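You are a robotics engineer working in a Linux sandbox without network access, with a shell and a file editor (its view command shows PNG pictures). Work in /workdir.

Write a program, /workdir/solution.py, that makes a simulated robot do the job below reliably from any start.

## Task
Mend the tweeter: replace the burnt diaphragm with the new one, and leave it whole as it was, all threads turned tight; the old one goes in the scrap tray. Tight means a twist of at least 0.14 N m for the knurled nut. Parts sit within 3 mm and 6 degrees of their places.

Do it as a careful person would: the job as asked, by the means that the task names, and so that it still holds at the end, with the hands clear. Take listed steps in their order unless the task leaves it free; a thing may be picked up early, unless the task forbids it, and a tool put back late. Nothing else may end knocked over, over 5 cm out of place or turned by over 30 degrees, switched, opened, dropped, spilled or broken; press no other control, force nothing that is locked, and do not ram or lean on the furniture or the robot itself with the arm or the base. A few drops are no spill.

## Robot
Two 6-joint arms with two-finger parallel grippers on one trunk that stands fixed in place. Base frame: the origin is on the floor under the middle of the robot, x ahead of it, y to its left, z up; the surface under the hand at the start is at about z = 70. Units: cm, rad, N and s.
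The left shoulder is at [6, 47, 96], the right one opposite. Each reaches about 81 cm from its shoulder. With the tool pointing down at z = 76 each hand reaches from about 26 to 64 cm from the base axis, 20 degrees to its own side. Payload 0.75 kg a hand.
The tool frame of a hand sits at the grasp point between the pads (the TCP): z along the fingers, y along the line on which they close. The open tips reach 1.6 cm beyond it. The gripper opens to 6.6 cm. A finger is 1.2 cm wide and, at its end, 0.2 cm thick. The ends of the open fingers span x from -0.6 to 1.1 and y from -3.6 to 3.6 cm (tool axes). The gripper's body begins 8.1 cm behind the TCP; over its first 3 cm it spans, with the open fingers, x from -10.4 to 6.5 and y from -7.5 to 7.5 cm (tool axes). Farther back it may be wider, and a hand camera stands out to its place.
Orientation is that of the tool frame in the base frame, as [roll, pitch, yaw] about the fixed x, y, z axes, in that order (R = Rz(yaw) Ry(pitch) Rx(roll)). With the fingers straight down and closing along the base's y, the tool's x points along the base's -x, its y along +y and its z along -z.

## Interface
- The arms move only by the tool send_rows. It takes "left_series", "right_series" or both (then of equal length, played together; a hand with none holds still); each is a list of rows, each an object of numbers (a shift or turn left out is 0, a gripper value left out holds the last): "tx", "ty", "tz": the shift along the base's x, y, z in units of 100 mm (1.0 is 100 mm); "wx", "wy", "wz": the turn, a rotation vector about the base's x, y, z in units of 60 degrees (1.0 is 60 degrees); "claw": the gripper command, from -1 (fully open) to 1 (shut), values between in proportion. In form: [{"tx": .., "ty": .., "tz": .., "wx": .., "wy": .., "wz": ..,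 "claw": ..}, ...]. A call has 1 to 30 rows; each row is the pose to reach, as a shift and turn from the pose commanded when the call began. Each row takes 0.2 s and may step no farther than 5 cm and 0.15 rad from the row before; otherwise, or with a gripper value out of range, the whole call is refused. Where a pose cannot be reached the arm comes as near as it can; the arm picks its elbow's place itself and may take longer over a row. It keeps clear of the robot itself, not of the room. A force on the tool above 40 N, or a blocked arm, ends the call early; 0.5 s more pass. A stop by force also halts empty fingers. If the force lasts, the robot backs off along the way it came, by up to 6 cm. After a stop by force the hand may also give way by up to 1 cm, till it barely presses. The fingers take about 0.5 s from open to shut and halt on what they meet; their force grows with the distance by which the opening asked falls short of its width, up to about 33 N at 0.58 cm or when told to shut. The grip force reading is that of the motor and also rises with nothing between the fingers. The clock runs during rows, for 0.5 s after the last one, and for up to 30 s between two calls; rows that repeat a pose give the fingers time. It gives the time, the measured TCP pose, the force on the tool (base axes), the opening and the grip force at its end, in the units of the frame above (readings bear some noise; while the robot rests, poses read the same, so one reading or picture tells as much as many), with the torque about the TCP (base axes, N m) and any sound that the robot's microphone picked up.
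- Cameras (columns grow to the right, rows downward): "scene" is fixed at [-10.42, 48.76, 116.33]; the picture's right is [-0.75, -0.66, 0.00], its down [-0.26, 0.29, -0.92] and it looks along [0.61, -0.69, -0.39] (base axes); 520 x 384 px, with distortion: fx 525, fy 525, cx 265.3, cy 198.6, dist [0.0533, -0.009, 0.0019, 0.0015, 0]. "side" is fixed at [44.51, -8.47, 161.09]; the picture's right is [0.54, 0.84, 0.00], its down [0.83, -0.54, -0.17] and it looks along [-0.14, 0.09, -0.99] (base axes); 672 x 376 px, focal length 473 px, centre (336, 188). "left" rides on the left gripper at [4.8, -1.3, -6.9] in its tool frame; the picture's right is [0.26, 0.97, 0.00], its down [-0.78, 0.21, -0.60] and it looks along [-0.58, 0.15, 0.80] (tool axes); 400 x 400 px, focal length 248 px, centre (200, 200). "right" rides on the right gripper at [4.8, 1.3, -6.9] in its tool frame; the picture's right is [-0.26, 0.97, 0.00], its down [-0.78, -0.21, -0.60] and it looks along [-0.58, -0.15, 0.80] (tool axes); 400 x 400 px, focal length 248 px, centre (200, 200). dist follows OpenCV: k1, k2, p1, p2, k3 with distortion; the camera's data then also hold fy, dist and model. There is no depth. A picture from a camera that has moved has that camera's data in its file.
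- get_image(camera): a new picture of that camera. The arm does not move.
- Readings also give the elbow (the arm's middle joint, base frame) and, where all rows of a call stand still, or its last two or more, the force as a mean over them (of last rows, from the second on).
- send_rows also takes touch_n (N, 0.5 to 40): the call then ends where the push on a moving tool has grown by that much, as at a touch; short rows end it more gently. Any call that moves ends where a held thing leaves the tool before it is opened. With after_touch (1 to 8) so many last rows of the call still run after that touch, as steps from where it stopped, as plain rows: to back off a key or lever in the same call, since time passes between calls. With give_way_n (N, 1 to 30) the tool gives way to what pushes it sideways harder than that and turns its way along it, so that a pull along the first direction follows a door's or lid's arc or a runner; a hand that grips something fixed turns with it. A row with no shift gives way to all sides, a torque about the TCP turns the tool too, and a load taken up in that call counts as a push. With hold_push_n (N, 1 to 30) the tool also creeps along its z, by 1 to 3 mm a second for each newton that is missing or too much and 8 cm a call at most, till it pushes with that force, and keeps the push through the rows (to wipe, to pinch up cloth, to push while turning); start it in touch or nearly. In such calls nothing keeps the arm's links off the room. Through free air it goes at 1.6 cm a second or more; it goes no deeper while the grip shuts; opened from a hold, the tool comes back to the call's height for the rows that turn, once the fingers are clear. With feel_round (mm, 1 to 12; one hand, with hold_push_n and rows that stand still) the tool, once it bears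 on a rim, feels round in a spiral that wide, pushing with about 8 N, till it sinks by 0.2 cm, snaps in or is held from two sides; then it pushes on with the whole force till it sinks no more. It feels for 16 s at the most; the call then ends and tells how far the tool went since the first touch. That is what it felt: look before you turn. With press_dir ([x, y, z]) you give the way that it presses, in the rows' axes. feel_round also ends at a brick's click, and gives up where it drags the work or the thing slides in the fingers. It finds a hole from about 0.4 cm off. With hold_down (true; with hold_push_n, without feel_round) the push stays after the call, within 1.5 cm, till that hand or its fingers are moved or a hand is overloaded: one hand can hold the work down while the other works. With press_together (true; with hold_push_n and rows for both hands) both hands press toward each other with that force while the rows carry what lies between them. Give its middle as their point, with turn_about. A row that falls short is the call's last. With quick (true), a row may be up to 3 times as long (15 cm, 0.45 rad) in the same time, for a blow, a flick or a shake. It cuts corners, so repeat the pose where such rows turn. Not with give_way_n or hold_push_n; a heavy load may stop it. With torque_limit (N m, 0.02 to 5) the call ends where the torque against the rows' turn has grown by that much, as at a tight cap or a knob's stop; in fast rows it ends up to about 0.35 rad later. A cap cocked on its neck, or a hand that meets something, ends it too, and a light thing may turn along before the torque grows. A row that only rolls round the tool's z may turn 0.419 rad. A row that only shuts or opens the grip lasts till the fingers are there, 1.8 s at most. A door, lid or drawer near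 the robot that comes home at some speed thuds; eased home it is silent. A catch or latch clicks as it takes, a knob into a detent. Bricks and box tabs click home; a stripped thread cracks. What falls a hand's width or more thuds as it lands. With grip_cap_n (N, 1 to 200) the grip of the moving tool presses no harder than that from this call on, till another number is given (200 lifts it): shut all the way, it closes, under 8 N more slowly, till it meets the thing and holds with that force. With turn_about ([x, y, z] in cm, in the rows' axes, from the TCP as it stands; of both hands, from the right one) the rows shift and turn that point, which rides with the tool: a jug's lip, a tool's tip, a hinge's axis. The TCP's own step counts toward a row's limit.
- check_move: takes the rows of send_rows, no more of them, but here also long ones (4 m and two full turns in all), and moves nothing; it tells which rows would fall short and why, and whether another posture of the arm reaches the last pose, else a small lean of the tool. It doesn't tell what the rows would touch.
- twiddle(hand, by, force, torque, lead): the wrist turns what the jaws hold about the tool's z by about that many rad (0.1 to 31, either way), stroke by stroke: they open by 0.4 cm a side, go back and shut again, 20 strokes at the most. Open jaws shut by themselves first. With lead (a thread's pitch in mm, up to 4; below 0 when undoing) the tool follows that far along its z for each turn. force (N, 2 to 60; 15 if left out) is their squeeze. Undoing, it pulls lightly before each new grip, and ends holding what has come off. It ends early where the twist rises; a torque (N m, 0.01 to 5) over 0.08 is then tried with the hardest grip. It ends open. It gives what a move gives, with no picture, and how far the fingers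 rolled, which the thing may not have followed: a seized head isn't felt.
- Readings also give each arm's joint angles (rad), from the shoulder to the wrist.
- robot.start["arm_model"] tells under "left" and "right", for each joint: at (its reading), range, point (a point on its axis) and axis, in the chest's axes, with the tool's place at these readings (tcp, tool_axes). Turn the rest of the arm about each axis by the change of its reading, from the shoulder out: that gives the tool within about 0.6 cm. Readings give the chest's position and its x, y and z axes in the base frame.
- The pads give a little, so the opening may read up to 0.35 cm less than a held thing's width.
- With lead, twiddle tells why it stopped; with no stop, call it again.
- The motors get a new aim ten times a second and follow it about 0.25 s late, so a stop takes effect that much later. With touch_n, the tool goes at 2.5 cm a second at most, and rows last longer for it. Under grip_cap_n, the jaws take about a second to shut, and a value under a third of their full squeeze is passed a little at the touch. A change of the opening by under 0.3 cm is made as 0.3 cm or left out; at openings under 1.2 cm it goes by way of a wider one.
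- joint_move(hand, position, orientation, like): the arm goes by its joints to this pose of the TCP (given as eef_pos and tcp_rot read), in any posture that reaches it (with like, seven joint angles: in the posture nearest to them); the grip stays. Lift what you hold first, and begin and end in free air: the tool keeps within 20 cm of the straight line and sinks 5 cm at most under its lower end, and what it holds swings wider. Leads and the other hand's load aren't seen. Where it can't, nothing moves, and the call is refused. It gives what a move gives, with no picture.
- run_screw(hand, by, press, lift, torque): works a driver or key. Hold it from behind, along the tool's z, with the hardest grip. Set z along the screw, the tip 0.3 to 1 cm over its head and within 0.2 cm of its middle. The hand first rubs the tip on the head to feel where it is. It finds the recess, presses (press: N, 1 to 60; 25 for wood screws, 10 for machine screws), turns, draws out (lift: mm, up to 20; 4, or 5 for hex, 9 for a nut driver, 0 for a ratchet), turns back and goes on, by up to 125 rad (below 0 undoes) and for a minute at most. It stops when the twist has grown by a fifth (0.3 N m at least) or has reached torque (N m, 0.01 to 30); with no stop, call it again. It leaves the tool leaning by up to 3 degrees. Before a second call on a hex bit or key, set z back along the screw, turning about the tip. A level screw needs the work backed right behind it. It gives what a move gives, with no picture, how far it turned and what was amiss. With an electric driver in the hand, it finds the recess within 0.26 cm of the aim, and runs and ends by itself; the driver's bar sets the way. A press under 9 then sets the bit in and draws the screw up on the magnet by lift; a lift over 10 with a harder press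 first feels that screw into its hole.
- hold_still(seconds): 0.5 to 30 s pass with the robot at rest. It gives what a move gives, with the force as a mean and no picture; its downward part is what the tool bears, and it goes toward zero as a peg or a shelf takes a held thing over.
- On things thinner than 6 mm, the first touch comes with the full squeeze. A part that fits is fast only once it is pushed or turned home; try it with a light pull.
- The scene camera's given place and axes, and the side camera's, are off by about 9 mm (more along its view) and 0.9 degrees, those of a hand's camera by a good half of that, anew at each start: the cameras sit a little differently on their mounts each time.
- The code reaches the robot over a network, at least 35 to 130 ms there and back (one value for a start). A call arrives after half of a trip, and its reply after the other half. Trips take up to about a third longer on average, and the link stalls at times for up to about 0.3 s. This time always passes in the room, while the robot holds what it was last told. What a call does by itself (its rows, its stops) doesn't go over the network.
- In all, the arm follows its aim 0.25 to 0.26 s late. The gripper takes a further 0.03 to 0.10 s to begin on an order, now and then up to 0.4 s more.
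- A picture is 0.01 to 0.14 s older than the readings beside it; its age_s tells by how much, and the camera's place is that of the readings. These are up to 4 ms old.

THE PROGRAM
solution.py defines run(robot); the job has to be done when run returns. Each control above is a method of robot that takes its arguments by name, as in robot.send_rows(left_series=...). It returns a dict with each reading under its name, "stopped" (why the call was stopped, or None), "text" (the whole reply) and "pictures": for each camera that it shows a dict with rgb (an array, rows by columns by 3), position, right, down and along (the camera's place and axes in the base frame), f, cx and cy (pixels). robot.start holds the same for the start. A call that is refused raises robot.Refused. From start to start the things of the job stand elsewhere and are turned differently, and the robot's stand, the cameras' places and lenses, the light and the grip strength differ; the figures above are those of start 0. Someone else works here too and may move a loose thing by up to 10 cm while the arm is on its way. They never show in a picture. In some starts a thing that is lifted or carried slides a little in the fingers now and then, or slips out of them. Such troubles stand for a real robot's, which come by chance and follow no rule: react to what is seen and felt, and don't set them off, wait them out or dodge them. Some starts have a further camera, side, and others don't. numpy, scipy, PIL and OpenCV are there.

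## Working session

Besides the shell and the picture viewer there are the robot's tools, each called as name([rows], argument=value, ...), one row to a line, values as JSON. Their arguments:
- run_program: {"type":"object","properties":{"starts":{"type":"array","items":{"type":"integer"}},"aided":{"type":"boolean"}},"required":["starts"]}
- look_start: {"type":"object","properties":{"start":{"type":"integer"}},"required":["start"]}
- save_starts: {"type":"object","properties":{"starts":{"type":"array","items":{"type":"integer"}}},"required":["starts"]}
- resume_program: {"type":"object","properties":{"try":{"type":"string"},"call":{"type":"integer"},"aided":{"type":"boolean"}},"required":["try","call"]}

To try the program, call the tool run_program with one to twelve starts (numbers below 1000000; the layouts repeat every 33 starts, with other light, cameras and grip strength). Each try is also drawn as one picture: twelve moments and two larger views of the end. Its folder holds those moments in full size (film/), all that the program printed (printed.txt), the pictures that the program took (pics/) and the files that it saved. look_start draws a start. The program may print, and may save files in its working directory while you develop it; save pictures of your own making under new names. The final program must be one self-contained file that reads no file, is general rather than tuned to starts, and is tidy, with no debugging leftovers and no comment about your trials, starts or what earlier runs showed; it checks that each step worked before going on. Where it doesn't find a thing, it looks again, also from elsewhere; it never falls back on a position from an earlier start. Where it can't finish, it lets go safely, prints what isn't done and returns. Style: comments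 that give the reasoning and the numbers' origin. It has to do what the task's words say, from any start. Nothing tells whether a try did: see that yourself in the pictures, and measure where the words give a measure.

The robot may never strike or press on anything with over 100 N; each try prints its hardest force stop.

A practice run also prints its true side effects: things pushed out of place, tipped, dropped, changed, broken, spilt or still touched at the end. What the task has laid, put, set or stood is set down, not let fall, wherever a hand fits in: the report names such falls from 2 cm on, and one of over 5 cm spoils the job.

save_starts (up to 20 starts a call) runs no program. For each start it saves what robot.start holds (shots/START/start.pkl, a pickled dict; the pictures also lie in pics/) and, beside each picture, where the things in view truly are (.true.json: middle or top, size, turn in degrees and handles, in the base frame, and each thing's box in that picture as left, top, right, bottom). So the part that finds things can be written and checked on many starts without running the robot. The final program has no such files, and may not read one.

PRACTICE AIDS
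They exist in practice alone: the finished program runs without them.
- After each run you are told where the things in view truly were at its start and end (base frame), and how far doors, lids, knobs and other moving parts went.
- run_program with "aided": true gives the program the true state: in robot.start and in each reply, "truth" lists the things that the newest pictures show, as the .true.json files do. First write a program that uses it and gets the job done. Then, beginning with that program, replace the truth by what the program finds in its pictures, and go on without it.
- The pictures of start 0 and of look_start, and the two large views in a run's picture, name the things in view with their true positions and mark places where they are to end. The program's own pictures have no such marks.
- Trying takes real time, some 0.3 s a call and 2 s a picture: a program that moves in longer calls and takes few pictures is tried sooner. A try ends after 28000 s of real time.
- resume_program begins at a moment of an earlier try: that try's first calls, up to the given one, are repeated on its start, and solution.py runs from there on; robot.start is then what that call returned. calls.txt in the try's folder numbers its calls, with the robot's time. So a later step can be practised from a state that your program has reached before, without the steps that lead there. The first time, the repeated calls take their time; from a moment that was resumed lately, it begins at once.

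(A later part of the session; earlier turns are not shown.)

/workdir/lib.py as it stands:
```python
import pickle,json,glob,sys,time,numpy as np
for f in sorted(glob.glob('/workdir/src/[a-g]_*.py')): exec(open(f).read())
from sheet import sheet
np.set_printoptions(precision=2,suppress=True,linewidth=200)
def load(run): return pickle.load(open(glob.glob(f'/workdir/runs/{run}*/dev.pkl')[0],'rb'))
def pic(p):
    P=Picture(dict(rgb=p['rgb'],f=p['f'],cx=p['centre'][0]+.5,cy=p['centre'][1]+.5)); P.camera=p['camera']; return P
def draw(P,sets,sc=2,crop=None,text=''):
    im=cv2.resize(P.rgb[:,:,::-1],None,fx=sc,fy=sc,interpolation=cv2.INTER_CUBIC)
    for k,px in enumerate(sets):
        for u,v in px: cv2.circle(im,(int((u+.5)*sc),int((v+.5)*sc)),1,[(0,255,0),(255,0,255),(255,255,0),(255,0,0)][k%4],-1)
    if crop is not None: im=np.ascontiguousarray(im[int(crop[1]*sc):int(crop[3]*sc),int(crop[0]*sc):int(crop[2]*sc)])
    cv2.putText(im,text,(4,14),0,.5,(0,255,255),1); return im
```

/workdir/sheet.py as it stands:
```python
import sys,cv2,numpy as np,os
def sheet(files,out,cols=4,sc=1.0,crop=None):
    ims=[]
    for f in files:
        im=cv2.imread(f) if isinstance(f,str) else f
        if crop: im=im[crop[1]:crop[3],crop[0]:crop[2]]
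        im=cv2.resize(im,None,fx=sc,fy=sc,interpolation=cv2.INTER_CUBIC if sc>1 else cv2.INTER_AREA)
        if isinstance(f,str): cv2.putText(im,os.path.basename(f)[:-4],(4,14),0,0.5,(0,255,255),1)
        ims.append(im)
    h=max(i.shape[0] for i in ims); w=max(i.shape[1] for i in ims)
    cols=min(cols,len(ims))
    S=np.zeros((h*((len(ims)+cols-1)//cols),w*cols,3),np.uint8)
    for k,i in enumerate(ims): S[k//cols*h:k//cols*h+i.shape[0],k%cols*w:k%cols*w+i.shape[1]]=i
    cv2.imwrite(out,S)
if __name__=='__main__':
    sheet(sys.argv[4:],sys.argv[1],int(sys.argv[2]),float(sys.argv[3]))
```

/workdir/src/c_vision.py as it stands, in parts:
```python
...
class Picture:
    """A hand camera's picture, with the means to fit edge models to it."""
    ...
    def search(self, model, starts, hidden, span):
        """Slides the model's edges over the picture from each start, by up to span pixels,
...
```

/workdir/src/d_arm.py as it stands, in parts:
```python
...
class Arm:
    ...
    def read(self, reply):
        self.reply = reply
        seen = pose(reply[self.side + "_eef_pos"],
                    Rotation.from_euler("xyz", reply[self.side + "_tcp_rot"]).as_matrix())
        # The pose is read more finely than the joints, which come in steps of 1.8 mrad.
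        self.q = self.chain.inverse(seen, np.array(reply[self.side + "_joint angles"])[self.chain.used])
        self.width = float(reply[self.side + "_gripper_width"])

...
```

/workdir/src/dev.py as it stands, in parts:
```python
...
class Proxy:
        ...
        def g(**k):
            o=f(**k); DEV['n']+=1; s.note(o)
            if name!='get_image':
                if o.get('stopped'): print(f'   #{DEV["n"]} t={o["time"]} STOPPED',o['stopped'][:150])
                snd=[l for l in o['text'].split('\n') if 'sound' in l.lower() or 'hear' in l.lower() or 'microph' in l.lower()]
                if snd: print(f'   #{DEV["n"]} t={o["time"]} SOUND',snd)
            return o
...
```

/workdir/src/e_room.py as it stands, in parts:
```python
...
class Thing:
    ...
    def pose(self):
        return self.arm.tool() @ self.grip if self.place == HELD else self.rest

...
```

View /workdir/runs/013_start0/film.png

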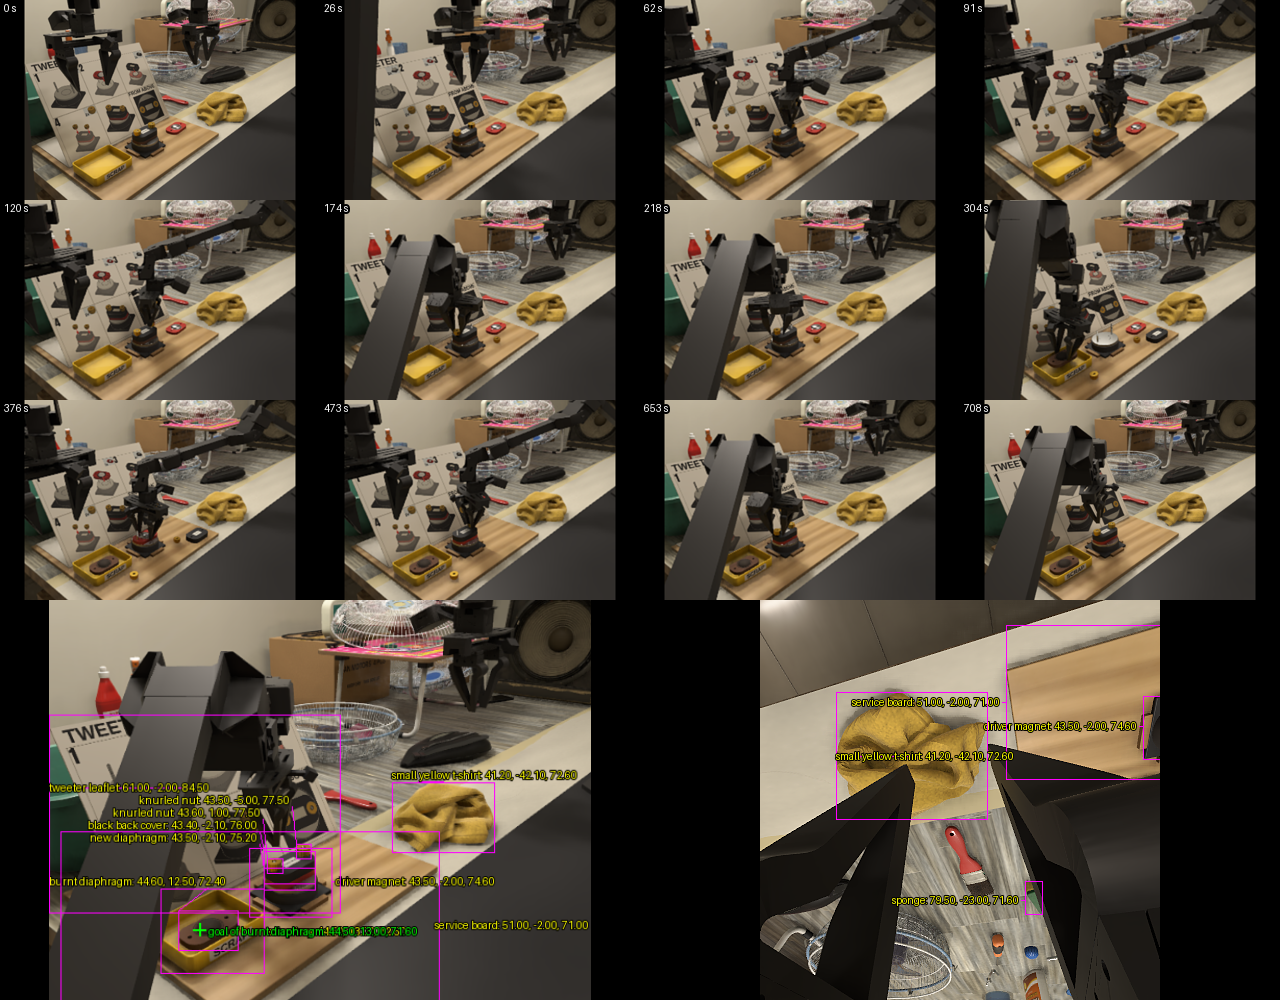

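```bash
cd /workdir && awk '/#28[5-9] |#29. |#3[0-3]. /' runs/013_start4/printed.txt | cut -c1-175 | sed 's/ g[0-9.]* F/ F/' | head -50; python3 - <<'P'
from lib import *
D=load('013_start4')
for c in D['calls']:
    if 355<=c['call']<=402: print(c['call'],c['n'],c['tool'][:3,3],'lag',np.round(1000*(c['aim']-c['q'])).astype(int),'L',np.round(1000*c['learned']).astype(int).tolist())
P
```

```text
   #285 t=434.1 roll -2.843 tool [ 0.11 -3.02  7.81] w2.08 F[4.5, 4.9, 1.9] M[-0.24, 0.2, -0.02] lag[ -1 -27  -7   2   1  -7] nut [ 0.05 -3.    5.7 ] y-101 t0
   #286 t=437.7 roll 2.836 tool [ 0.07 -2.98  7.78] w2.08 F[-0.2, -0.6, 0.2] M[0.03, 0.2, 0.04] lag[ -1 -26  -8  -1   4  14] nut [ 0.05 -3.    5.7 ] y-66 t0
   #287 t=441.4 roll -2.841 tool [ 0.09 -3.01  7.77] w3.38 F[0.7, 1.2, -1.0] M[0.08, -0.1, 0.04] lag[ -1 -27  -8   0   3  -9] nut [ 0.05 -3.    5.7 ] y-66 t0
   #288 t=442.4 roll -2.852 tool [ 0.1  -3.04  7.78] w2.05 F[-0.5, 0.0, 0.3] M[0.13, -0.27, 0.01] lag[  0 -26  -9   1   3   2] nut [ 0.05 -3.    5.7 ] y-66 t0
   #289 t=450.8 roll 2.843 tool [ 0.03 -3.01  7.73] w2.05 F[2.3, 2.1, -0.6] M[-0.12, 0.12, 0.02] lag[ -1 -27 -10  -1   5   7] nut [ 0.05 -3.    5.6 ] y-33 t0
   #290 t=454.8 roll -2.842 tool [ 0.07 -3.04  7.79] w3.35 F[2.7, 2.1, -0.9] M[-0.16, 0.09, -0.05] lag[ -1 -26  -9   2   3  -8] nut [ 0.05 -3.    5.6 ] y-34 t0
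   #291 t=455.8 roll -2.845 tool [ 0.07 -3.03  7.79] w2.05 F[1.6, 3.1, -0.6] M[-0.11, 0.01, 0.02] lag[ -1 -26  -9   2   3  -5] nut [ 0.05 -3.    5.6 ] y-34 t0
   #292 t=457.5 STOPPED stopped in row 5 (right hand): the torque grew by the amount asked; the commanded pose is now the measured one
   #292 t=457.5 roll -2.116 tool [ 0.11 -3.1   7.79] w2.01 F[0.9, 2.4, -1.0] M[0.12, 0.05, -0.15] lag[0 0 0 0 0 0] nut [ 0.05 -3.    5.6 ] y-71 t0
   #294 t=459.6 roll -2.162 tool [ 0.29 -2.87  8.09] w3.32 F[1.9, 3.4, -2.6] M[-0.03, 0.05, -0.02] lag[  0 -26   4  -2  -3  25] nut [ 0.05 -3.    5.6 ] y-70 t0
   #303 t=468.3 settle True calls 9 miss mm [-0.9  0.2 -1.7] deg [-0.   0.1  0.1]
   #305 t=470.2 roll -2.168 tool [ 0.11 -3.07  7.98] w2.01 F[0.9, 0.5, -0.4] M[-0.04, -0.08, 0.09] lag[  0 -17  -4   1  -1  30] nut [-0.05 -3.    5.6 ] y-70 t0
   #306 t=471.1 roll -2.111 tool [ 0.1  -3.05  7.99] w2.01 F[-1.4, -2.7, 0.3] M[0.04, -0.07, 0.15] lag[  0 -17  -3   0  -2  44] nut [ 0.05 -3.    5.6 ] y-72 t0
   #307 t=472.1 roll -2.033 tool [ 0.09 -3.06  8.  ] w2.05 F[-3.6, -3.9, -0.4] M[0.22, -0.04, 0.16] lag[ -1 -17  -3   3  -3  35] nut [ 0.05 -3.    5.6 ] y-73 t0
   #308 t=473.1 roll -1.974 tool [ 0.05 -3.05  7.98] w2.05 F[-1.3, -3.3, 0.1] M[0.09, -0.07, 0.14] lag[ -2 -16  -4   4  -2  46] nut [ 0.05 -3.    5.6 ] y-75 t0
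   #309 t=474.0 roll -1.895 tool [ 0.02 -3.05  7.99] w2.05 F[-3.6, -4.8, -0.4] M[0.2, -0.16, 0.16] lag[ -5 -16  -5  10  -3  38] nut [ 0.05 -3.    5.6 ] y-78 t0
   #310 t=475.0 roll -1.821 tool [ 0.03 -3.05  8.  ] w2.05 F[-2.5, -3.7, -0.4] M[0.15, -0.1, 0.19] lag[ -4 -17  -3   9  -4  34] nut [ 0.05 -3.    5.6 ] y-81 t0
   #311 t=475.9 roll -1.752 tool [ 0.04 -3.06  8.01] w2.05 F[-1.3, -4.4, -0.6] M[0.07, -0.02, 0.17] lag[ -6 -17  -3  14  -5  35] nut [ 0.05 -3.    5.6 ] y-84 t0
   #312 t=476.9 roll -1.688 tool [ 0.05 -3.07  8.02] w2.05 F[-2.4, -4.9, -0.3] M[0.11, -0.02, 0.1] lag[ -4 -16  -3  10  -5  41] nut [ 0.05 -2.9   5.6 ] y-87 t0
   #313 t=477.9 roll -1.607 tool [ 0.07 -3.08  8.03] w2.05 F[-4.2, -5.6, 0.1] M[0.3, -0.2, 0.22] lag[ -6 -17  -1  18  -8  30] nut [ 0.05 -2.9   5.6 ] y-89 t0
   #314 t=479.8 roll -2.881 tool [ 0.02 -2.88  8.13] w3.35 F[-2.0, -2.3, -2.7] M[0.08, -0.14, 0.0] lag[  4 -16   0 -23  -4  31] nut [ 0.05 -3.    5.6 ] y-89 t0
   #317 t=482.7 settle True calls 3 miss mm [ 0.3 -0.5 -0. ] deg [-0.3 -0.2  0. ]
   #319 t=484.8 roll -2.882 tool [-0.   -3.12  7.8 ] w2.05 F[-1.3, -1.5, -1.6] M[0.06, -0.14, -0.05] lag[  8 -16  -1 -19  -8  32] nut [-0.05 -3.    5.6 ] y-89 t0
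   #320 t=485.9 STOPPED stopped in row 3 (right hand): the torque grew by the amount asked; the commanded pose is now the measured one
   #320 t=485.9 roll -2.831 tool [ 0.01 -3.05  7.78] w2.05 F[0.8, 1.1, 0.1] M[-0.02, -0.09, -0.17] lag[0 0 0 0 0 0] nut [ 0.05 -3.    5.6 ] y-90 t0
   #322 t=488.1 roll -2.826 tool [ 0.09 -3.1   7.85] w3.35 F[-0.6, -1.4, -2.1] M[0.07, -0.02, 0.01] lag[  1 -18   4   1  -8  11] nut [ 0.05 -3.    5.6 ] y-90 t0
   #323 t=489.0 roll -2.830 tool [ 0.05 -3.04  7.87] w2.05 F[2.8, 4.0, -0.5] M[-0.09, 0.14, -0.03] lag[  0 -16   2   0  -5  15] nut [ 0.05 -3.    5.6 ] y-89 t0
   #324 t=490.0 roll -2.775 tool [ 0.06 -3.03  7.86] w2.05 F[4.8, 5.7, -0.9] M[-0.06, 0.25, 0.17] lag[ -2 -16   1   7  -4  30] nut [ 0.05 -3.    5.6 ] y-90 t0
   #325 t=490.9 roll -2.710 tool [ 0.06 -3.04  7.87] w2.05 F[-1.3, -2.4, -1.2] M[0.18, -0.11, 0.23] lag[ -2 -16   1   7  -4  35] nut [ 0.05 -3.    5.6 ] y-91 t0
   #326 t=491.9 roll -2.634 tool [ 0.09 -3.04  7.87] w2.05 F[0.1, -1.1, 0.5] M[0.24, -0.09, 0.21] lag[ -2 -16   0   9  -3  29] nut [ 0.05 -3.    5.6 ] y-93 t0
   #327 t=492.8 roll -2.569 tool [ 0.07 -3.04  7.88] w2.05 F[-0.7, -2.3, 0.0] M[0.18, -0.19, 0.23] lag[ -2 -16   1   8  -4  33] nut [ 0.05 -3.    5.6 ] y-94 t0
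   #328 t=494.1 roll -2.488 tool [ 0.09 -3.05  7.89] w2.01 F[1.2, 0.0, 0.5] M[0.1, -0.14, 0.13] lag[ -3 -16   2  13  -5  23] nut [ 0.05 -3.    5.6 ] y-95 t0
   #329 t=495.0 roll -2.417 tool [ 0.03 -3.06  7.9 ] w2.05 F[-2.8, -4.7, -1.5] M[0.2, -0.13, 0.14] lag[ -4 -15   2  12  -7  21] nut [ 0.05 -3.    5.6 ] y-95 t0
   #330 t=496.0 roll -2.354 tool [ 0.06 -3.04  7.9 ] w2.05 F[3.7, 4.4, 1.6] M[-0.21, 0.12, 0.27] lag[ -5 -16   3  18  -7  29] nut [ 0.05 -3.    5.6 ] y-96 t0
   #331 t=496.9 roll -2.287 tool [ 0.07 -3.06  7.91] w2.05 F[-0.1, -0.9, 0.0] M[0.13, -0.14, 0.29] lag[ -5 -15   2  17  -7  31] nut [ 0.05 -3.    5.6 ] y-98 t0
   #334 t=499.1 pic 58 r magnet not seen [(0.73, 60)]
#334 t=499.1 PLAN left nut on the studs: right grasp yaw 60 lean 0 -> [0.   3.   5.63] y-0.0 t0.0 on the studs
   #336 t=504.0 pic 59 left nut (aside) 0.94/52 [-8.29 -5.34  0.03] y0.0 t0.3 d[ 0.11 -0.03 -0.08]  true [-8.21 -5.34  0.  ] y-40 t0
355 2 [-8.19 -5.31  2.27] lag [ -2   8  36  17 -82   3] L [[-4, 5, 32, 8, -73, 3], [-2, 10, 45, 17, -33, 23]]
356 2 [-8.4  -5.43  2.02] lag [ -3   7  45  18 -79  -1] L [[-4, 5, 32, 8, -75, 4], [-2, 11, 45, 17, -34, 23]]
357 2 [-8.13 -5.42  2.01] lag [ -1 -17  32  16 -66   7] L [[-4, 5, 31, 8, -74, 1], [-2, 11, 43, 15, -34, 16]]
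358 2 [-8.39 -5.59  2.06] lag [ -3 -17  34  18 -72   1] L [[-4, 5, 31, 8, -74, 1], [-2, 11, 43, 15, -34, 16]]
359 2 [-8.19 -5.3   2.13] lag [ -2 -17  35  15 -70   9] L [[-4, 5, 31, 8, -74, 1], [-2, 11, 43, 15, -34, 16]]
360 2 [-8.56 -5.91  2.19] lag [ -3 -18  36  13 -77   8] L [[-4, 5, 31, 8, -74, 1], [-2, 11, 43, 15, -34, 16]]
361 2 [-8.26 -5.34  2.18] lag [ -3 -16  48  22 -83  -7] L [[-4, 5, 31, 8, -74, 1], [-2, 11, 43, 15, -34, 16]]
362 3 [-8.37 -5.6   2.17] lag [ -1 -18  33  11 -70   9] L [[-4, 5, 31, 8, -76, -1], [-2, 11, 43, 15, -34, 15]]
363 5 [-8.86 -6.44  3.24] lag [ -3 -44  46  15 -74   5] L [[-4, 5, 31, 8, -76, -1], [-2, 11, 43, 15, -34, 15]]
365 16 [-0.01  3.09  9.81] lag [ -7 -38  93  15 -95   6] L [[-4, 5, 31, 8, -76, -1], [-2, 11, 43, 15, -34, 15]]
368 2 [ 0.52  3.69 10.72] lag [ -2 -47 106  12 -98  11] L [[-5, 2, 38, 8, -79, 4], [-2, 4, 46, 15, -42, 17]]
369 3 [ 0.83  4.55 11.63] lag [  -7  -72  148   13 -124   12] L [[-5, 2, 38, 8, -79, 4], [-2, 4, 46, 15, -42, 17]]
370 4 [ 1.15  4.63 11.42] lag [  -3  -76  141   10 -114   11] L [[-5, -5, 41, 6, -87, 2], [-2, 1, 53, 12, -45, 13]]
371 4 [ 0.87  4.51 10.58] lag [  -3  -89  131   13 -107   13] L [[-5, -13, 44, 9, -94, 8], [-2, -2, 61, 13, -48, 15]]
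372 3 [ 0.68  3.99 10.06] lag [  -3  -95  118   10 -104    7] L [[-5, -20, 47, 8, -98, 7], [-2, -5, 68, 11, -49, 13]]
373 3 [ 0.46  3.9  10.24] lag [  -3 -102  131   12 -115   15] L [[-5, -28, 50, 10, -98, 9], [-2, -8, 76, 12, -49, 13]]
374 3 [ 0.55  3.98 10.49] lag [  -3  -95  118    6 -103    9] L [[-5, -35, 53, 10, -104, 8], [-2, -11, 83, 10, -52, 13]]
375 3 [-0.12  2.93 10.51] lag [ -3 -56 117  10 -99   9] L [[-5, -37, 56, 10, -101, 8], [-2, -12, 91, 10, -50, 13]]
376 3 [ 0.37  3.65 10.53] lag [  -3  -56  126    9 -118   10] L [[-5, -37, 59, 10, -104, 8], [-2, -12, 98, 10, -58, 13]]
377 3 [0.26 3.46 9.68] lag [  -3  -58  107   10 -100   10] L [[-5, -37, 62, 10, -109, 8], [-2, -12, 106, 10, -60, 13]]
378 2 [-0.07  2.97 10.02] lag [ -3 -93 115  11 -97   9] L [[-5, -37, 62, 10, -102, 8], [-2, -12, 105, 10, -57, 13]]
379 2 [0.73 4.18 9.99] lag [  -3  -55  125   10 -114    9] L [[-5, -37, 63, 10, -102, 8], [-2, -12, 108, 10, -57, 13]]
380 3 [ 0.21  3.28 10.02] lag [ -3 -89 109  14 -99   7] L [[-5, -40, 71, 10, -106, 8], [-2, -19, 111, 10, -59, 13]]
381 2 [ 0.15  3.38 10.07] lag [  -5  -57  125   16 -106   10] L [[-5, -37, 70, 10, -100, 9], [-2, -18, 108, 10, -56, 13]]
382 2 [0.05 3.45 9.96] lag [  -5  -95  119   10 -104   11] L [[-5, -40, 77, 10, -103, 9], [-2, -26, 111, 10, -64, 13]]
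383 2 [ 0.03  3.07 10.8 ] lag [  -3  -64  117    9 -109    9] L [[-5, -40, 78, 9, -101, 9], [-2, -25, 113, 8, -63, 13]]
385 3 [0.13 3.12 9.16] lag [  -7  -39  106   15 -101   10] L [[-5, -40, 78, 9, -101, 9], [-2, -25, 113, 8, -63, 13]]
386 2 [ 0.    3.   10.21] lag [  -3  -86  105   14 -100    9] L [[-5, -41, 76, 9, -99, 9], [-2, -28, 108, 10, -62, 13]]
387 2 [ 0.26  3.44 10.47] lag [  -3  -52  120   11 -108   10] L [[-5, -36, 74, 9, -97, 9], [-2, -26, 104, 10, -61, 13]]
388 2 [0.29 3.38 9.91] lag [  -3 -100  127   14 -114    8] L [[-5, -39, 82, 9, -100, 9], [-2, -33, 107, 10, -69, 13]]
389 2 [-0.    3.09 10.62] lag [  -3  -69  117   11 -111   13] L [[-5, -41, 85, 9, -105, 9], [-2, -35, 115, 10, -71, 13]]
390 3 [0.14 3.18 9.49] lag [  -3  -70  109   11 -104    9] L [[-5, -41, 85, 9, -105, 9], [-2, -35, 115, 10, -71, 13]]
391 2 [-0.04  2.98 10.07] lag [  -3  -70  112   10 -106   12] L [[-5, -41, 83, 9, -102, 9], [-2, -35, 110, 10, -70, 13]]
392 2 [ 0.41  3.56 10.61] lag [  -3  -72  114   13 -104   11] L [[-5, -41, 83, 9, -102, 9], [-2, -35, 110, 10, -70, 13]]
393 3 [ 0.34  3.51 10.1 ] lag [  -3  -96  122   16 -107    8] L [[-5, -41, 83, 9, -102, 9], [-2, -35, 110, 10, -70, 13]]
394 2 [0.17 3.25 9.93] lag [  -3  -93  116   16 -104    3] L [[-5, -41, 84, 9, -102, 9], [-2, -34, 114, 10, -70, 13]]
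395 2 [-0.04  2.95 10.26] lag [  -3  -68  105   10 -100   12] L [[-5, -39, 84, 9, -100, 7], [-2, -34, 113, 10, -69, 12]]
396 2 [0.09 3.15 9.7 ] lag [  -3  -39  108   15 -101    9] L [[-5, -39, 84, 9, -100, 7], [-2, -34, 113, 10, -69, 12]]
397 2 [-0.05  2.95 10.3 ] lag [  -3  -63  103   10 -102   10] L [[-5, -38, 82, 9, -98, 7], [-2, -32, 108, 10, -68, 12]]
398 2 [0.25 3.49 9.95] lag [  -4  -45  105   11 -105    9] L [[-5, -38, 82, 9, -98, 7], [-2, -32, 108, 10, -68, 12]]
399 2 [ 0.19  3.06 10.7 ] lag [  -2  -68  115   15 -108    8] L [[-5, -39, 82, 9, -99, 7], [-2, -34, 108, 10, -69, 12]]
400 3 [0.19 3.42 9.84] lag [  -4  -45  118   14 -108   10] L [[-5, -39, 82, 9, -99, 7], [-2, -34, 108, 10, -69, 12]]
401 7 [0.11 3.23 9.24] lag [ -3 -42 104  14 -98  11] L [[-5, -40, 83, 9, -101, 10], [-2, -35, 111, 10, -69, 14]]
402 4 [0.09 3.18 9.15] lag [  -2  -48  114   10 -106   12] L [[-5, -40, 83, 9, -101, 10], [-2, -35, 111, 10, -69, 14]]
```

```bash
cd /workdir && cat > tight.py <<'E'
import sys,re,glob
for r in sys.argv[1:]:
    f=glob.glob(f'runs/{r}*/log.txt') or glob.glob(f'runs/{r}*/printed.txt')
    L=open(f[0]).read().split('\n'); print('==',r); on=False; out=[]
    for l in L:
        if 'STOPPED' in l or 'checkpoint' in l:
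            if out: print('  ',' '.join(out))
            out=[]; on='STOPPED' in l
            if on: print(l[:60])
        m=re.search(r'roll (\S+) tool \[(.*?)\] w(\S+) g(\S+) .*M\[.*, (\S+)\] lag.*?(?:y(\S+) t|$)',l)
        if on and m and len(out)<22: out.append(f"({float(m[1]):.2f} {'open' if float(m[3])>2.5 else m[5]} {m[6]})" if out else f"[g{m[4]} {m[2]}] ({float(m[1]):.2f} {m[5]} {m[6]})")
E
python3 tight.py 013_start0 013_start2; python3 tight.py 013_start4 | tail -2; awk '/#(29[89]|30.|31.|32[0-2]) /' runs/013_start0/printed.txt | cut -c1-175 | sed 's/ g[0-9.]* F/ F/' | head -24
```

```text
== 013_start0
   #298 t=509.5 STOPPED stopped in row 4 (right hand): the t
   [g33.4  0.03 -2.93  7.87] (-2.25 -0.14 -39) (-2.29 open -38) (-2.30 0.1 -38) (-2.24 0.13 -42) (-2.16 0.16 -44) (-2.10 0.15 -45) (-2.03 0.17 -46) (-1.96 0.17 -48) (-1.89 0.26 -50) (-1.81 0.18 -52) (-1.74 0.22 -54)
   #424 t=689.9 STOPPED stopped in row 7 (left hand): the to
   [g32.9 -0.09  2.99  7.89] (-1.81 -0.18 -55) (-1.83 open -54) (-1.84 0.0 -54) (-1.77 0.08 -56) (-1.71 0.18 -58) (-1.64 0.18 -61) (-1.57 0.23 -64) (-1.50 0.28 -66)
== 013_start2
   #255 t=428.1 STOPPED stopped in row 7 (left hand): the to
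   [g33.2  0.03 -2.85  7.66] (-1.70 -0.19 -28) (-1.73 open -28) (-1.73 -0.01 -27) (-1.67 0.21 -30) (-1.60 0.16 -32) (-1.53 0.22 -34) (-1.46 0.29 -37)
   #367 t=585.8 STOPPED stopped in row 12 (left hand): the t
   [g33.2 -0.08  3.06  7.84] (-0.58 -0.28 -44) (-0.60 open -44) (-0.60 -0.03 -44) (-0.56 0.17 -44) (-0.49 0.29 -44) (-0.42 0.3 -44)
   #663 t=887.1 STOPPED stopped in row 17 (right hand): the 
   [g32.4 -0.15  2.86  7.72] (0.60 -0.2 -47) (0.60 open -46) (0.58 0.08 -46) (0.66 0.11 -50) (0.73 0.09 -54) (0.80 0.09 -58) (0.87 0.11 -62) (0.94 0.12 -66) (1.01 0.12 -70) (1.08 0.11 -74) (1.15 0.16 -78) (1.22 0.15 -81) (1.29 0.16 -85) (1.37 0.16 -90) (1.43 0.23 -93) (1.50 0.24 -97)
   #298 t=509.5 STOPPED stopped in row 4 (right hand): the torque grew by the amount asked; the commanded pose is now the measured one
   #298 t=509.5 roll -2.250 tool [ 0.03 -2.93  7.87] w2.07 F[-2.7, -3.1, -0.1] M[0.15, -0.06, -0.14] lag[0 0 0 0 0 0] nut [ 0.05 -3.    5.6 ] y-39 t0
   #300 t=511.8 roll -2.295 tool [ 0.05 -2.8   8.11] w3.38 F[2.4, 3.7, -2.9] M[0.07, -0.07, 0.01] lag[  2 -24  -8  -3   4  24] nut [ 0.05 -3.    5.6 ] y-38 t0
   #309 t=521.7 settle True calls 9 miss mm [ 0.6 -0.8 -0.6] deg [ 0.1  0.  -0. ]
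   #311 t=524.2 roll -2.298 tool [-0.05 -2.89  7.96] w2.07 F[8.2, 9.4, 2.1] M[-0.09, 0.25, 0.1] lag[  1 -12  -1   2   3  27] nut [ 0.05 -3.    5.6 ] y-38 t0
   #312 t=525.3 roll -2.241 tool [-0.07 -2.89  7.97] w2.07 F[-2.5, -2.5, -6.1] M[0.15, -0.19, 0.13] lag[  1 -12  -1   1   2  40] nut [ 0.05 -3.    5.6 ] y-42 t0
   #313 t=526.4 roll -2.164 tool [-0.07 -2.9   7.96] w2.07 F[7.6, 8.2, 0.1] M[-0.11, 0.16, 0.16] lag[ -1 -11  -4   7   5  32] nut [-0.05 -3.    5.6 ] y-44 t0
   #314 t=527.4 roll -2.095 tool [-0.13 -2.91  7.98] w2.07 F[-7.2, -8.9, -2.4] M[0.1, -0.2, 0.15] lag[ -1 -11  -3   5   1  33] nut [-0.05 -3.    5.6 ] y-45 t0
   #315 t=528.5 roll -2.032 tool [-0.13 -2.91  7.98] w2.07 F[4.2, 5.0, -0.1] M[-0.21, 0.07, 0.17] lag[ -1 -11  -2   6   0  41] nut [-0.05 -3.    5.6 ] y-46 t0
   #316 t=529.5 roll -1.955 tool [-0.15 -2.92  7.98] w2.07 F[1.3, 2.1, -1.5] M[-0.07, 0.09, 0.17] lag[ -3 -10  -4  12   1  34] nut [-0.05 -3.    5.6 ] y-48 t0
   #317 t=530.6 roll -1.887 tool [-0.16 -2.91  7.98] w2.05 F[3.6, 4.2, 0.0] M[-0.23, 0.12, 0.26] lag[ -3 -10  -4  11   1  36] nut [-0.05 -3.    5.6 ] y-50 t0
   #318 t=531.8 roll -1.813 tool [-0.19 -2.89  7.99] w2.05 F[-1.5, -0.5, -0.5] M[-0.06, 0.02, 0.18] lag[-5 -9 -5 15  1 32] nut [-0.05 -3.    5.6 ] y-52 t0
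   #319 t=533.0 roll -1.743 tool [-0.2  -2.88  8.02] w2.05 F[-3.4, -3.4, -2.3] M[0.11, -0.06, 0.22] lag[ -5 -10  -3  15  -2  32] nut [-0.05 -3.    5.6 ] y-54 t0
   #322 t=535.3 pic 58 r magnet 0.97/64 innov mm [0.1 0.2 0.5] deg [ 0.1 -0.1  0.2]
#322 t=535.3 PLAN left nut on the studs: left grasp yaw -30 lean 0 -> [0.   3.   5.63] y-30.0 t0.0 on the studs
```

```bash
cd /workdir && for r in 013_start4 013_start0 013_start2; do echo == $r; awk '/checkpoint 4/{f=1} f' runs/$r/printed.txt | grep -B1 -A2 -E " sink " | grep -vE "magnet|^--" | sed 's/ g[0-9.]* F/ F/; s/ M\[.*//; s/(in the hand)//; s/ d\[[^]]*\]//' | cut -c1-150 | head -36; done; python3 - <<'P'
from lib import *
D=load('013_start4')
for c in D['calls']:
    if 194<=c['call']<=210: print(c['call'],c['n'],c['tool'][:3,3],'dq',np.round(1000*(c['q']-q),1),'lag',np.round(1000*(c['aim']-c['q'])).astype(int),np.round(1000*c['learned'][:,3:]).astype(int).tolist())
    q=c['q']
P
```

```text
== 013_start4
   #172 t=295.1 pic 37 new diaphragm  0.96/72 [0.11 0.1  7.33] y0.4 t0.4  true [0.1  0.1  7.25] y-0 t0
   #173 t=296.9 sink 0.99 tool [0.02 0.22 8.6 ] w4.68 F[-1.6, -2.9, 1.8]
   #174 t=298.3 sink 0.33 tool [0.02 0.22 8.56] w4.68 F[-0.4, -1.9, 2.0]
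   #175 t=298.3 pic 38 new diaphragm  0.92/73 [ 0.01 -0.11  6.66] y0.6 t0.5  true [ 0.   -0.1   6.55] y-0 t1
   #227 t=351.6 settle False calls 16 miss mm [-1.3  0.4 -0.7] deg [ 0.1 -0.1 -0. ]
   #228 t=353.6 sink 1.07 tool [0.03 0.13 8.69] w4.71 F[-2.2, -4.1, 1.1]
   #229 t=353.6 pic 47 cover  0.95/78 [ 0.03 -0.11  6.44] y0.0 t0.8  true [ 0.   -0.1   6.35] y-0 t1
   #258 t=381.8 pic 55 right nut  0.97/34 [ 0.08 -2.88  7.38] y0.0 t0.2  true [ 0.  -2.9  7.4] y-66 t1
   #259 t=383.8 sink 1.03 tool [-0.07 -3.02  8.85] w2.05 F[1.4, 1.4, 4.1]
   #260 t=385.2 sink 0.35 tool [-0.06 -3.02  8.83] w2.05 F[2.2, 1.0, 4.7]
   #261 t=385.2 pic 56 right nut  0.94/34 [-0.01 -3.02  6.67] y-0.1 t0.4  true [-0.1 -3.1  6.7] y-66 t0
   #400 t=568.7 settle False calls 16 miss mm [-1.1 -2.8 -0.6] deg [-0.   0.  -0.4]
   #401 t=570.6 sink 1.06 tool [0.11 3.23 9.24] w2.05 F[-1.4, -1.7, 1.0]
   #402 t=572.0 sink 0.45 tool [0.09 3.18 9.15] w2.05 F[-8.3, -13.1, 0.5]
   #403 t=573.4 sink 0.37 tool [0.11 3.19 9.17] w2.05 F[-6.5, -8.7, 1.6]
   #404 t=573.4 pic 65 left nut  0.89/35 [0.1  3.09 6.7 ] y0.4 t1.9  true [0.05 3.1  6.8 ] y-43 t1
   #425 t=591.7 pic 68 left nut  0.91/35 [0.08 3.08 7.27] y0.1 t0.2  true [0.05 3.   7.3 ] y-43 t1
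   #426 t=593.6 sink 0.92 tool [0.   2.92 9.25] w2.05 F[0.7, 1.3, 1.9]
   #427 t=594.9 sink 0.45 tool [-0.01  2.89  9.22] w2.05 F[-3.0, -4.5, 2.7]
   #428 t=594.9 pic 69 left nut  0.91/35 [0.02 2.87 6.77] y0.1 t0.7  true [0.05 2.8  6.8 ] y-43 t0
   #460 t=623.5 settle True calls 9 miss mm [ 0.3 -0.1 -0. ] deg [0.1 0.  0. ]
   #461 t=625.4 sink 1.00 tool [-0.07  3.01  9.14] w2.05 F[0.4, 0.5, 4.0]
   #462 t=626.8 sink 0.34 tool [-0.07  3.02  8.89] w2.05 F[-4.4, -7.3, 2.5]
   #463 t=626.8 pic 73 left nut  0.91/35 [-0.02  2.98  6.45] y0.1 t0.4  true [-0.05  3.    6.5 ] y-43 t0
== 013_start0
   #220 t=370.1 settle True calls 12 miss mm [0.2 0.2 2.4] deg [ 0.  -0.1  0. ]
   #221 t=371.7 sink 0.76 tool [-0.1  -0.28  8.47] w4.67 F[-1.0, -2.3, 2.1]
   #222 t=371.7 pic 38 new diaphragm  0.85/72 [-0.12 -0.    6.45] y-0.1 t0.3  true [-0.1   0.    6.35] y-0 t1
   #242 t=402.5 pic 46 cover  0.99/78 [0.09 0.09 7.46] y-0.0 t0.1  true [0.2  0.1  7.45] y-1 t0
   #243 t=404.9 sink 1.12 tool [-0.06 -0.18  8.42] w4.71 F[-7.4, -9.9, 1.3]
   #244 t=404.9 pic 47 cover  0.99/78 [-0.09 -0.05  6.21] y-0.0 t1.1  true [0.   0.   6.15] y-0 t1
   #268 t=434.4 pic 55 right nut  0.89/35 [ 0.05 -2.98  7.2 ] y0.0 t0.1  true [ 0.  -3.   7.2] y-40 t1
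   #269 t=436.5 sink 0.84 tool [-0.02 -3.    8.64] w2.07 F[-5.3, -6.7, 4.9]
   #270 t=437.9 sink 0.36 tool [-0.02 -2.99  8.32] w2.07 F[-0.2, -0.4, 3.4]
   #271 t=437.9 pic 56 right nut  0.91/35 [ 0.03 -3.01  6.39] y0.1 t0.5  true [ 0.  -3.   6.4] y-40 t0
   #370 t=590.7 settle False calls 16 miss mm [ 0.8 -1.9  4.3] deg [-0.9 -0.4 -0.2]
   #371 t=592.2 sink 0.57 tool [-0.03  3.06  8.37] w2.07 F[4.6, -5.2, 2.5]
   #372 t=592.2 pic 65 left nut  0.97/35 [-0.01  3.07  6.47] y-29.8 t0.2  true [-0.05  3.1   6.5 ] y-55 t1
== 013_start2
   #169 t=294.0 pic 42 new diaphragm  0.95/74 [ 0.05 -0.04  7.22] y0.2 t0.4  true [0.   0.   7.15] y-0 t1
   #170 t=296.0 sink 0.87 tool [-0.04 -0.21  8.33] w4.68 F[-3.3, 3.7, 1.4]
   #171 t=296.0 pic 43 new diaphragm  0.99/74 [-0.07  0.09  6.52] y-0.0 t1.1  true [-0.1   0.1   6.45] y-0 t1
   #189 t=318.0 pic 51 cover  0.97/91 [ 0.09 -0.04  7.2 ] y-0.0 t0.5  true [ 0.1  -0.1   7.15] y-0 t1
   #190 t=320.1 sink 0.85 tool [-0.01 -0.38  8.82] w4.71 F[-0.8, 0.1, 2.2]
   #191 t=320.1 pic 52 cover  0.97/91 [-0.04  0.07  6.54] y-0.1 t1.0  true [-0.1   0.1   6.45] y-0 t1
   #218 t=348.6 pic 60 right nut  0.97/35 [ 0.04 -3.04  7.15] y0.1 t0.7  true [ 0.  -3.   7.2] y-28 t1
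   #219 t=350.5 sink 0.81 tool [-0.02 -2.96  8.69] w2.04 F[-6.4, 7.8, 2.9]
   #220 t=351.9 sink 0.36 tool [-0.01 -2.97  8.67] w2.04 F[-1.7, 2.7, 5.1]
   #221 t=351.9 pic 61 right nut  0.94/35 [-0.02 -2.97  6.67] y0.1 t1.1  true [-0.1 -2.9  6.7] y-28 t1
   #307 t=482.0 pic 69 left nut  0.94/36 [0.09 2.96 7.25] y32.1 t0.3  true [-0.05  2.9   7.3 ] y-29 t1
   #308 t=484.0 sink 0.90 tool [0.1  3.11 8.74] w2.07 F[2.7, -2.0, 2.1]
   #309 t=485.4 sink 0.26 tool [0.13 3.06 8.58] w2.07 F[1.1, -1.9, 3.4]
   #310 t=485.4 pic 70 left nut  0.89/36 [0.1  3.02 6.45] y32.3 t0.8  true [0.05 2.9  6.5 ] y-29 t1
195 2 [0.05 0.38 9.46] dq [ 0.9  1.5  1.4 -2.  -7.   0.6] lag [ -2 -33  -4   3  -1  -4] [[1, -2, -4], [-1, 1, -3]]
196 2 [0.05 0.24 9.42] dq [-0.4  0.2  1.  -3.1  4.1 -0.4] lag [ -1 -32  -4   1   0  -3] [[1, -2, -4], [-1, 1, -3]]
197 2 [0.03 0.42 9.4 ] dq [ -0.1  -1.7   4.2   6.6 -11.6  -4.2] lag [ -1 -30  -7  -2   4   1] [[1, -2, -4], [-1, 1, -3]]
198 2 [-0.09  0.23  9.4 ] dq [ -0.2 -13.9  26.8   0.1 -18.    4.8] lag [ -2 -54  -4   0  -1   2] [[1, -2, -4], [-1, 1, -3]]
199 2 [-0.07  0.23  9.61] dq [-0.4 -0.1 -6.9  0.2  9.8  3.6] lag [ -2 -31 -11   0   1  -1] [[1, 1, -4], [-1, 2, -2]]
200 2 [0.08 0.37 9.63] dq [ 0.6  0.1 -1.1 -4.  -8.6 -2.9] lag [ -2 -32  -5   1  -2  -1] [[1, 0, -4], [-1, 0, -3]]
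201 2 [0.03 0.29 9.63] dq [-0.8 -0.6  1.1  2.   3.6 -0.5] lag [  0 -31  -7  -1   0  -3] [[1, 0, -4], [-1, 0, -3]]
202 2 [0.11 0.46 9.64] dq [-0.4 -0.4  0.3  2.9 -9.4 -3.2] lag [ -1 -31  -6  -2   4   0] [[1, 0, -4], [-1, 0, -3]]
203 2 [0.05 0.26 9.53] dq [ 0.7  1.5  1.  -5.8  7.3  1.6] lag [ -2 -33  -7   3   1  -5] [[1, 0, -4], [-1, 0, -3]]
204 2 [0.06 0.34 9.53] dq [-0.9 -1.5  3.1  4.7 -7.  -0.4] lag [  0 -30  -9  -1   2  -3] [[1, 0, -4], [-1, 0, -3]]
205 2 [-0.    0.31  9.57] dq [ 0.7 -0.1 -1.3 -0.3  5.  -0.3] lag [ -2 -32  -4   1  -1  -3] [[1, 0, -4], [-1, 0, -3]]
206 2 [0.11 0.38 9.57] dq [-0.6  1.1 -2.  -1.  -3.9 -6.1] lag [  0 -33  -4  -2  -1   3] [[1, 0, -4], [-1, 0, -3]]
207 2 [0.01 0.26 9.59] dq [ 0.5 -1.6  2.2 -0.7  5.7 14.6] lag [ -1 -30  -8   1   0  -6] [[1, 0, -4], [-1, 0, -3]]
208 2 [0.03 0.39 9.61] dq [-0.1  1.4 -3.4  3.4 -1.9 -3.2] lag [ -1 -33  -2  -3  -5   0] [[1, 0, -4], [-1, 0, -3]]
209 2 [0.01 0.2  9.66] dq [-0.2 -1.9  2.1 -4.4  6.7 -0.7] lag [ -1 -30  -8   0  -3  -3] [[1, 0, -4], [-1, 0, -3]]
210 2 [0.01 0.41 9.68] dq [-0.1  0.3 -1.5  6.7 -6.6 -2.3] lag [ -1 -32  -4  -3  -3  -1] [[1, 0, -4], [-1, 0, -3]]
```

```bash
cd /workdir && python3 - <<'P'
from lib import *
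ims=[]
for r,ids in (('013_start2',(0,7,5,11)),('013_start0',(0,7,5,11))):
    D=load(r)
    for i in ids: ims.append(draw(pic(D['pics'][i]),[],sc=0.9,text=f'{r} {i}'))
sheet(ims,'v/a.png',4)
P
```

```text
(no output)
```

View /workdir/v/a.png

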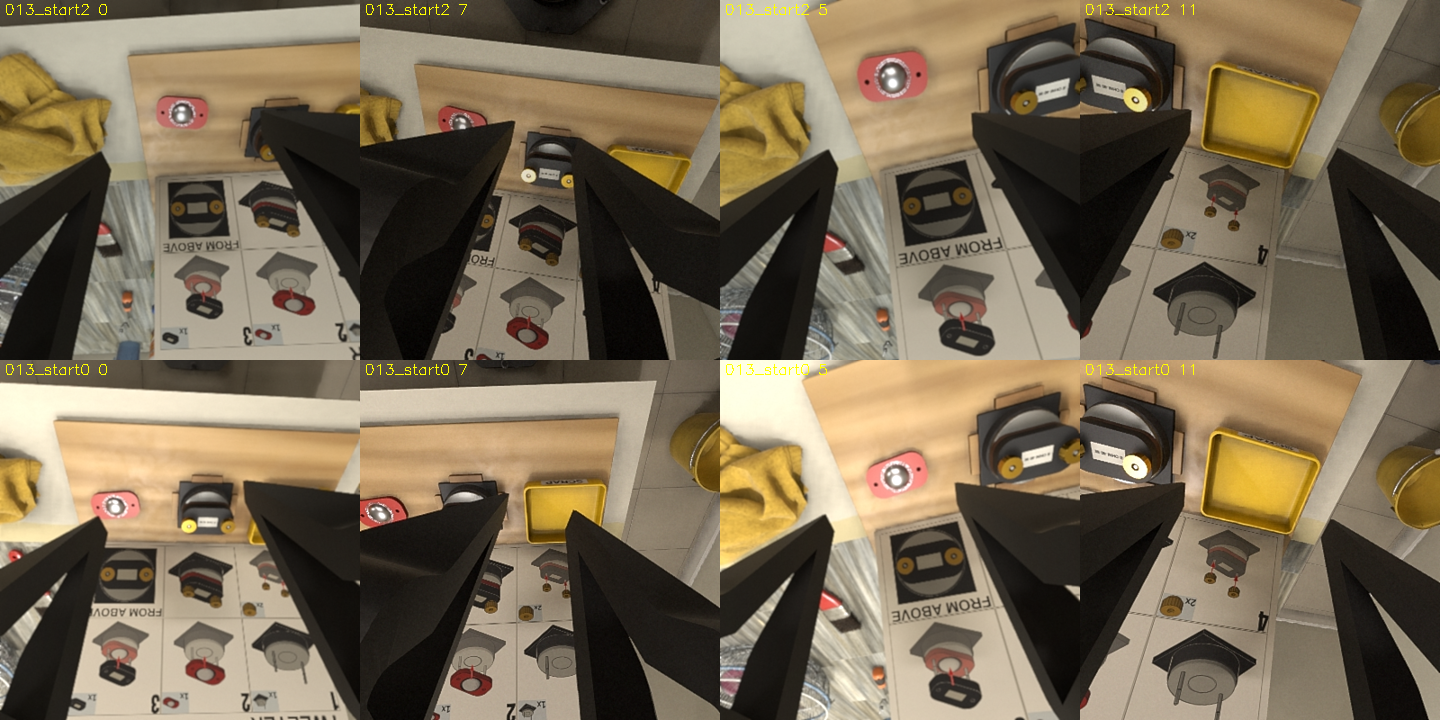

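```bash
cd /workdir && ls shots/3 shots/3/pics && python3 - <<'P'
from lib import *
rows=[]
ims=[]
for n in range(33):
    S=pickle.load(open(f'shots/{n}/start.pkl','rb'))
    for side in ('right','left'):
        p=S['pictures'][side]; P=Picture(p)
        C=pose(p['position'],np.array([p['right'],p['down'],p['along']]).T)
        T=json.load(open(glob.glob(f'shots/{n}/pics/*scene.true.json')[0]))
        T=T if isinstance(T,list) else T.get('things',T)
        m=[t for t in T if t['name']=='driver magnet'][0]['centre']
        if n%3==0 and n<24: ims.append(cv2.resize(P.rgb[:220,:,::-1],None,fx=.8,fy=.8))
sheet(ims,'v/a.png',4)
P
```

```text
shots/3:
pics
start.pkl

shots/3/pics:
000_left.json
000_left.png
000_left.true.json
000_right.json
000_right.png
000_right.true.json
000_scene.json
000_scene.png
000_scene.true.json
000_side.json
000_side.png
000_side.true.json
```

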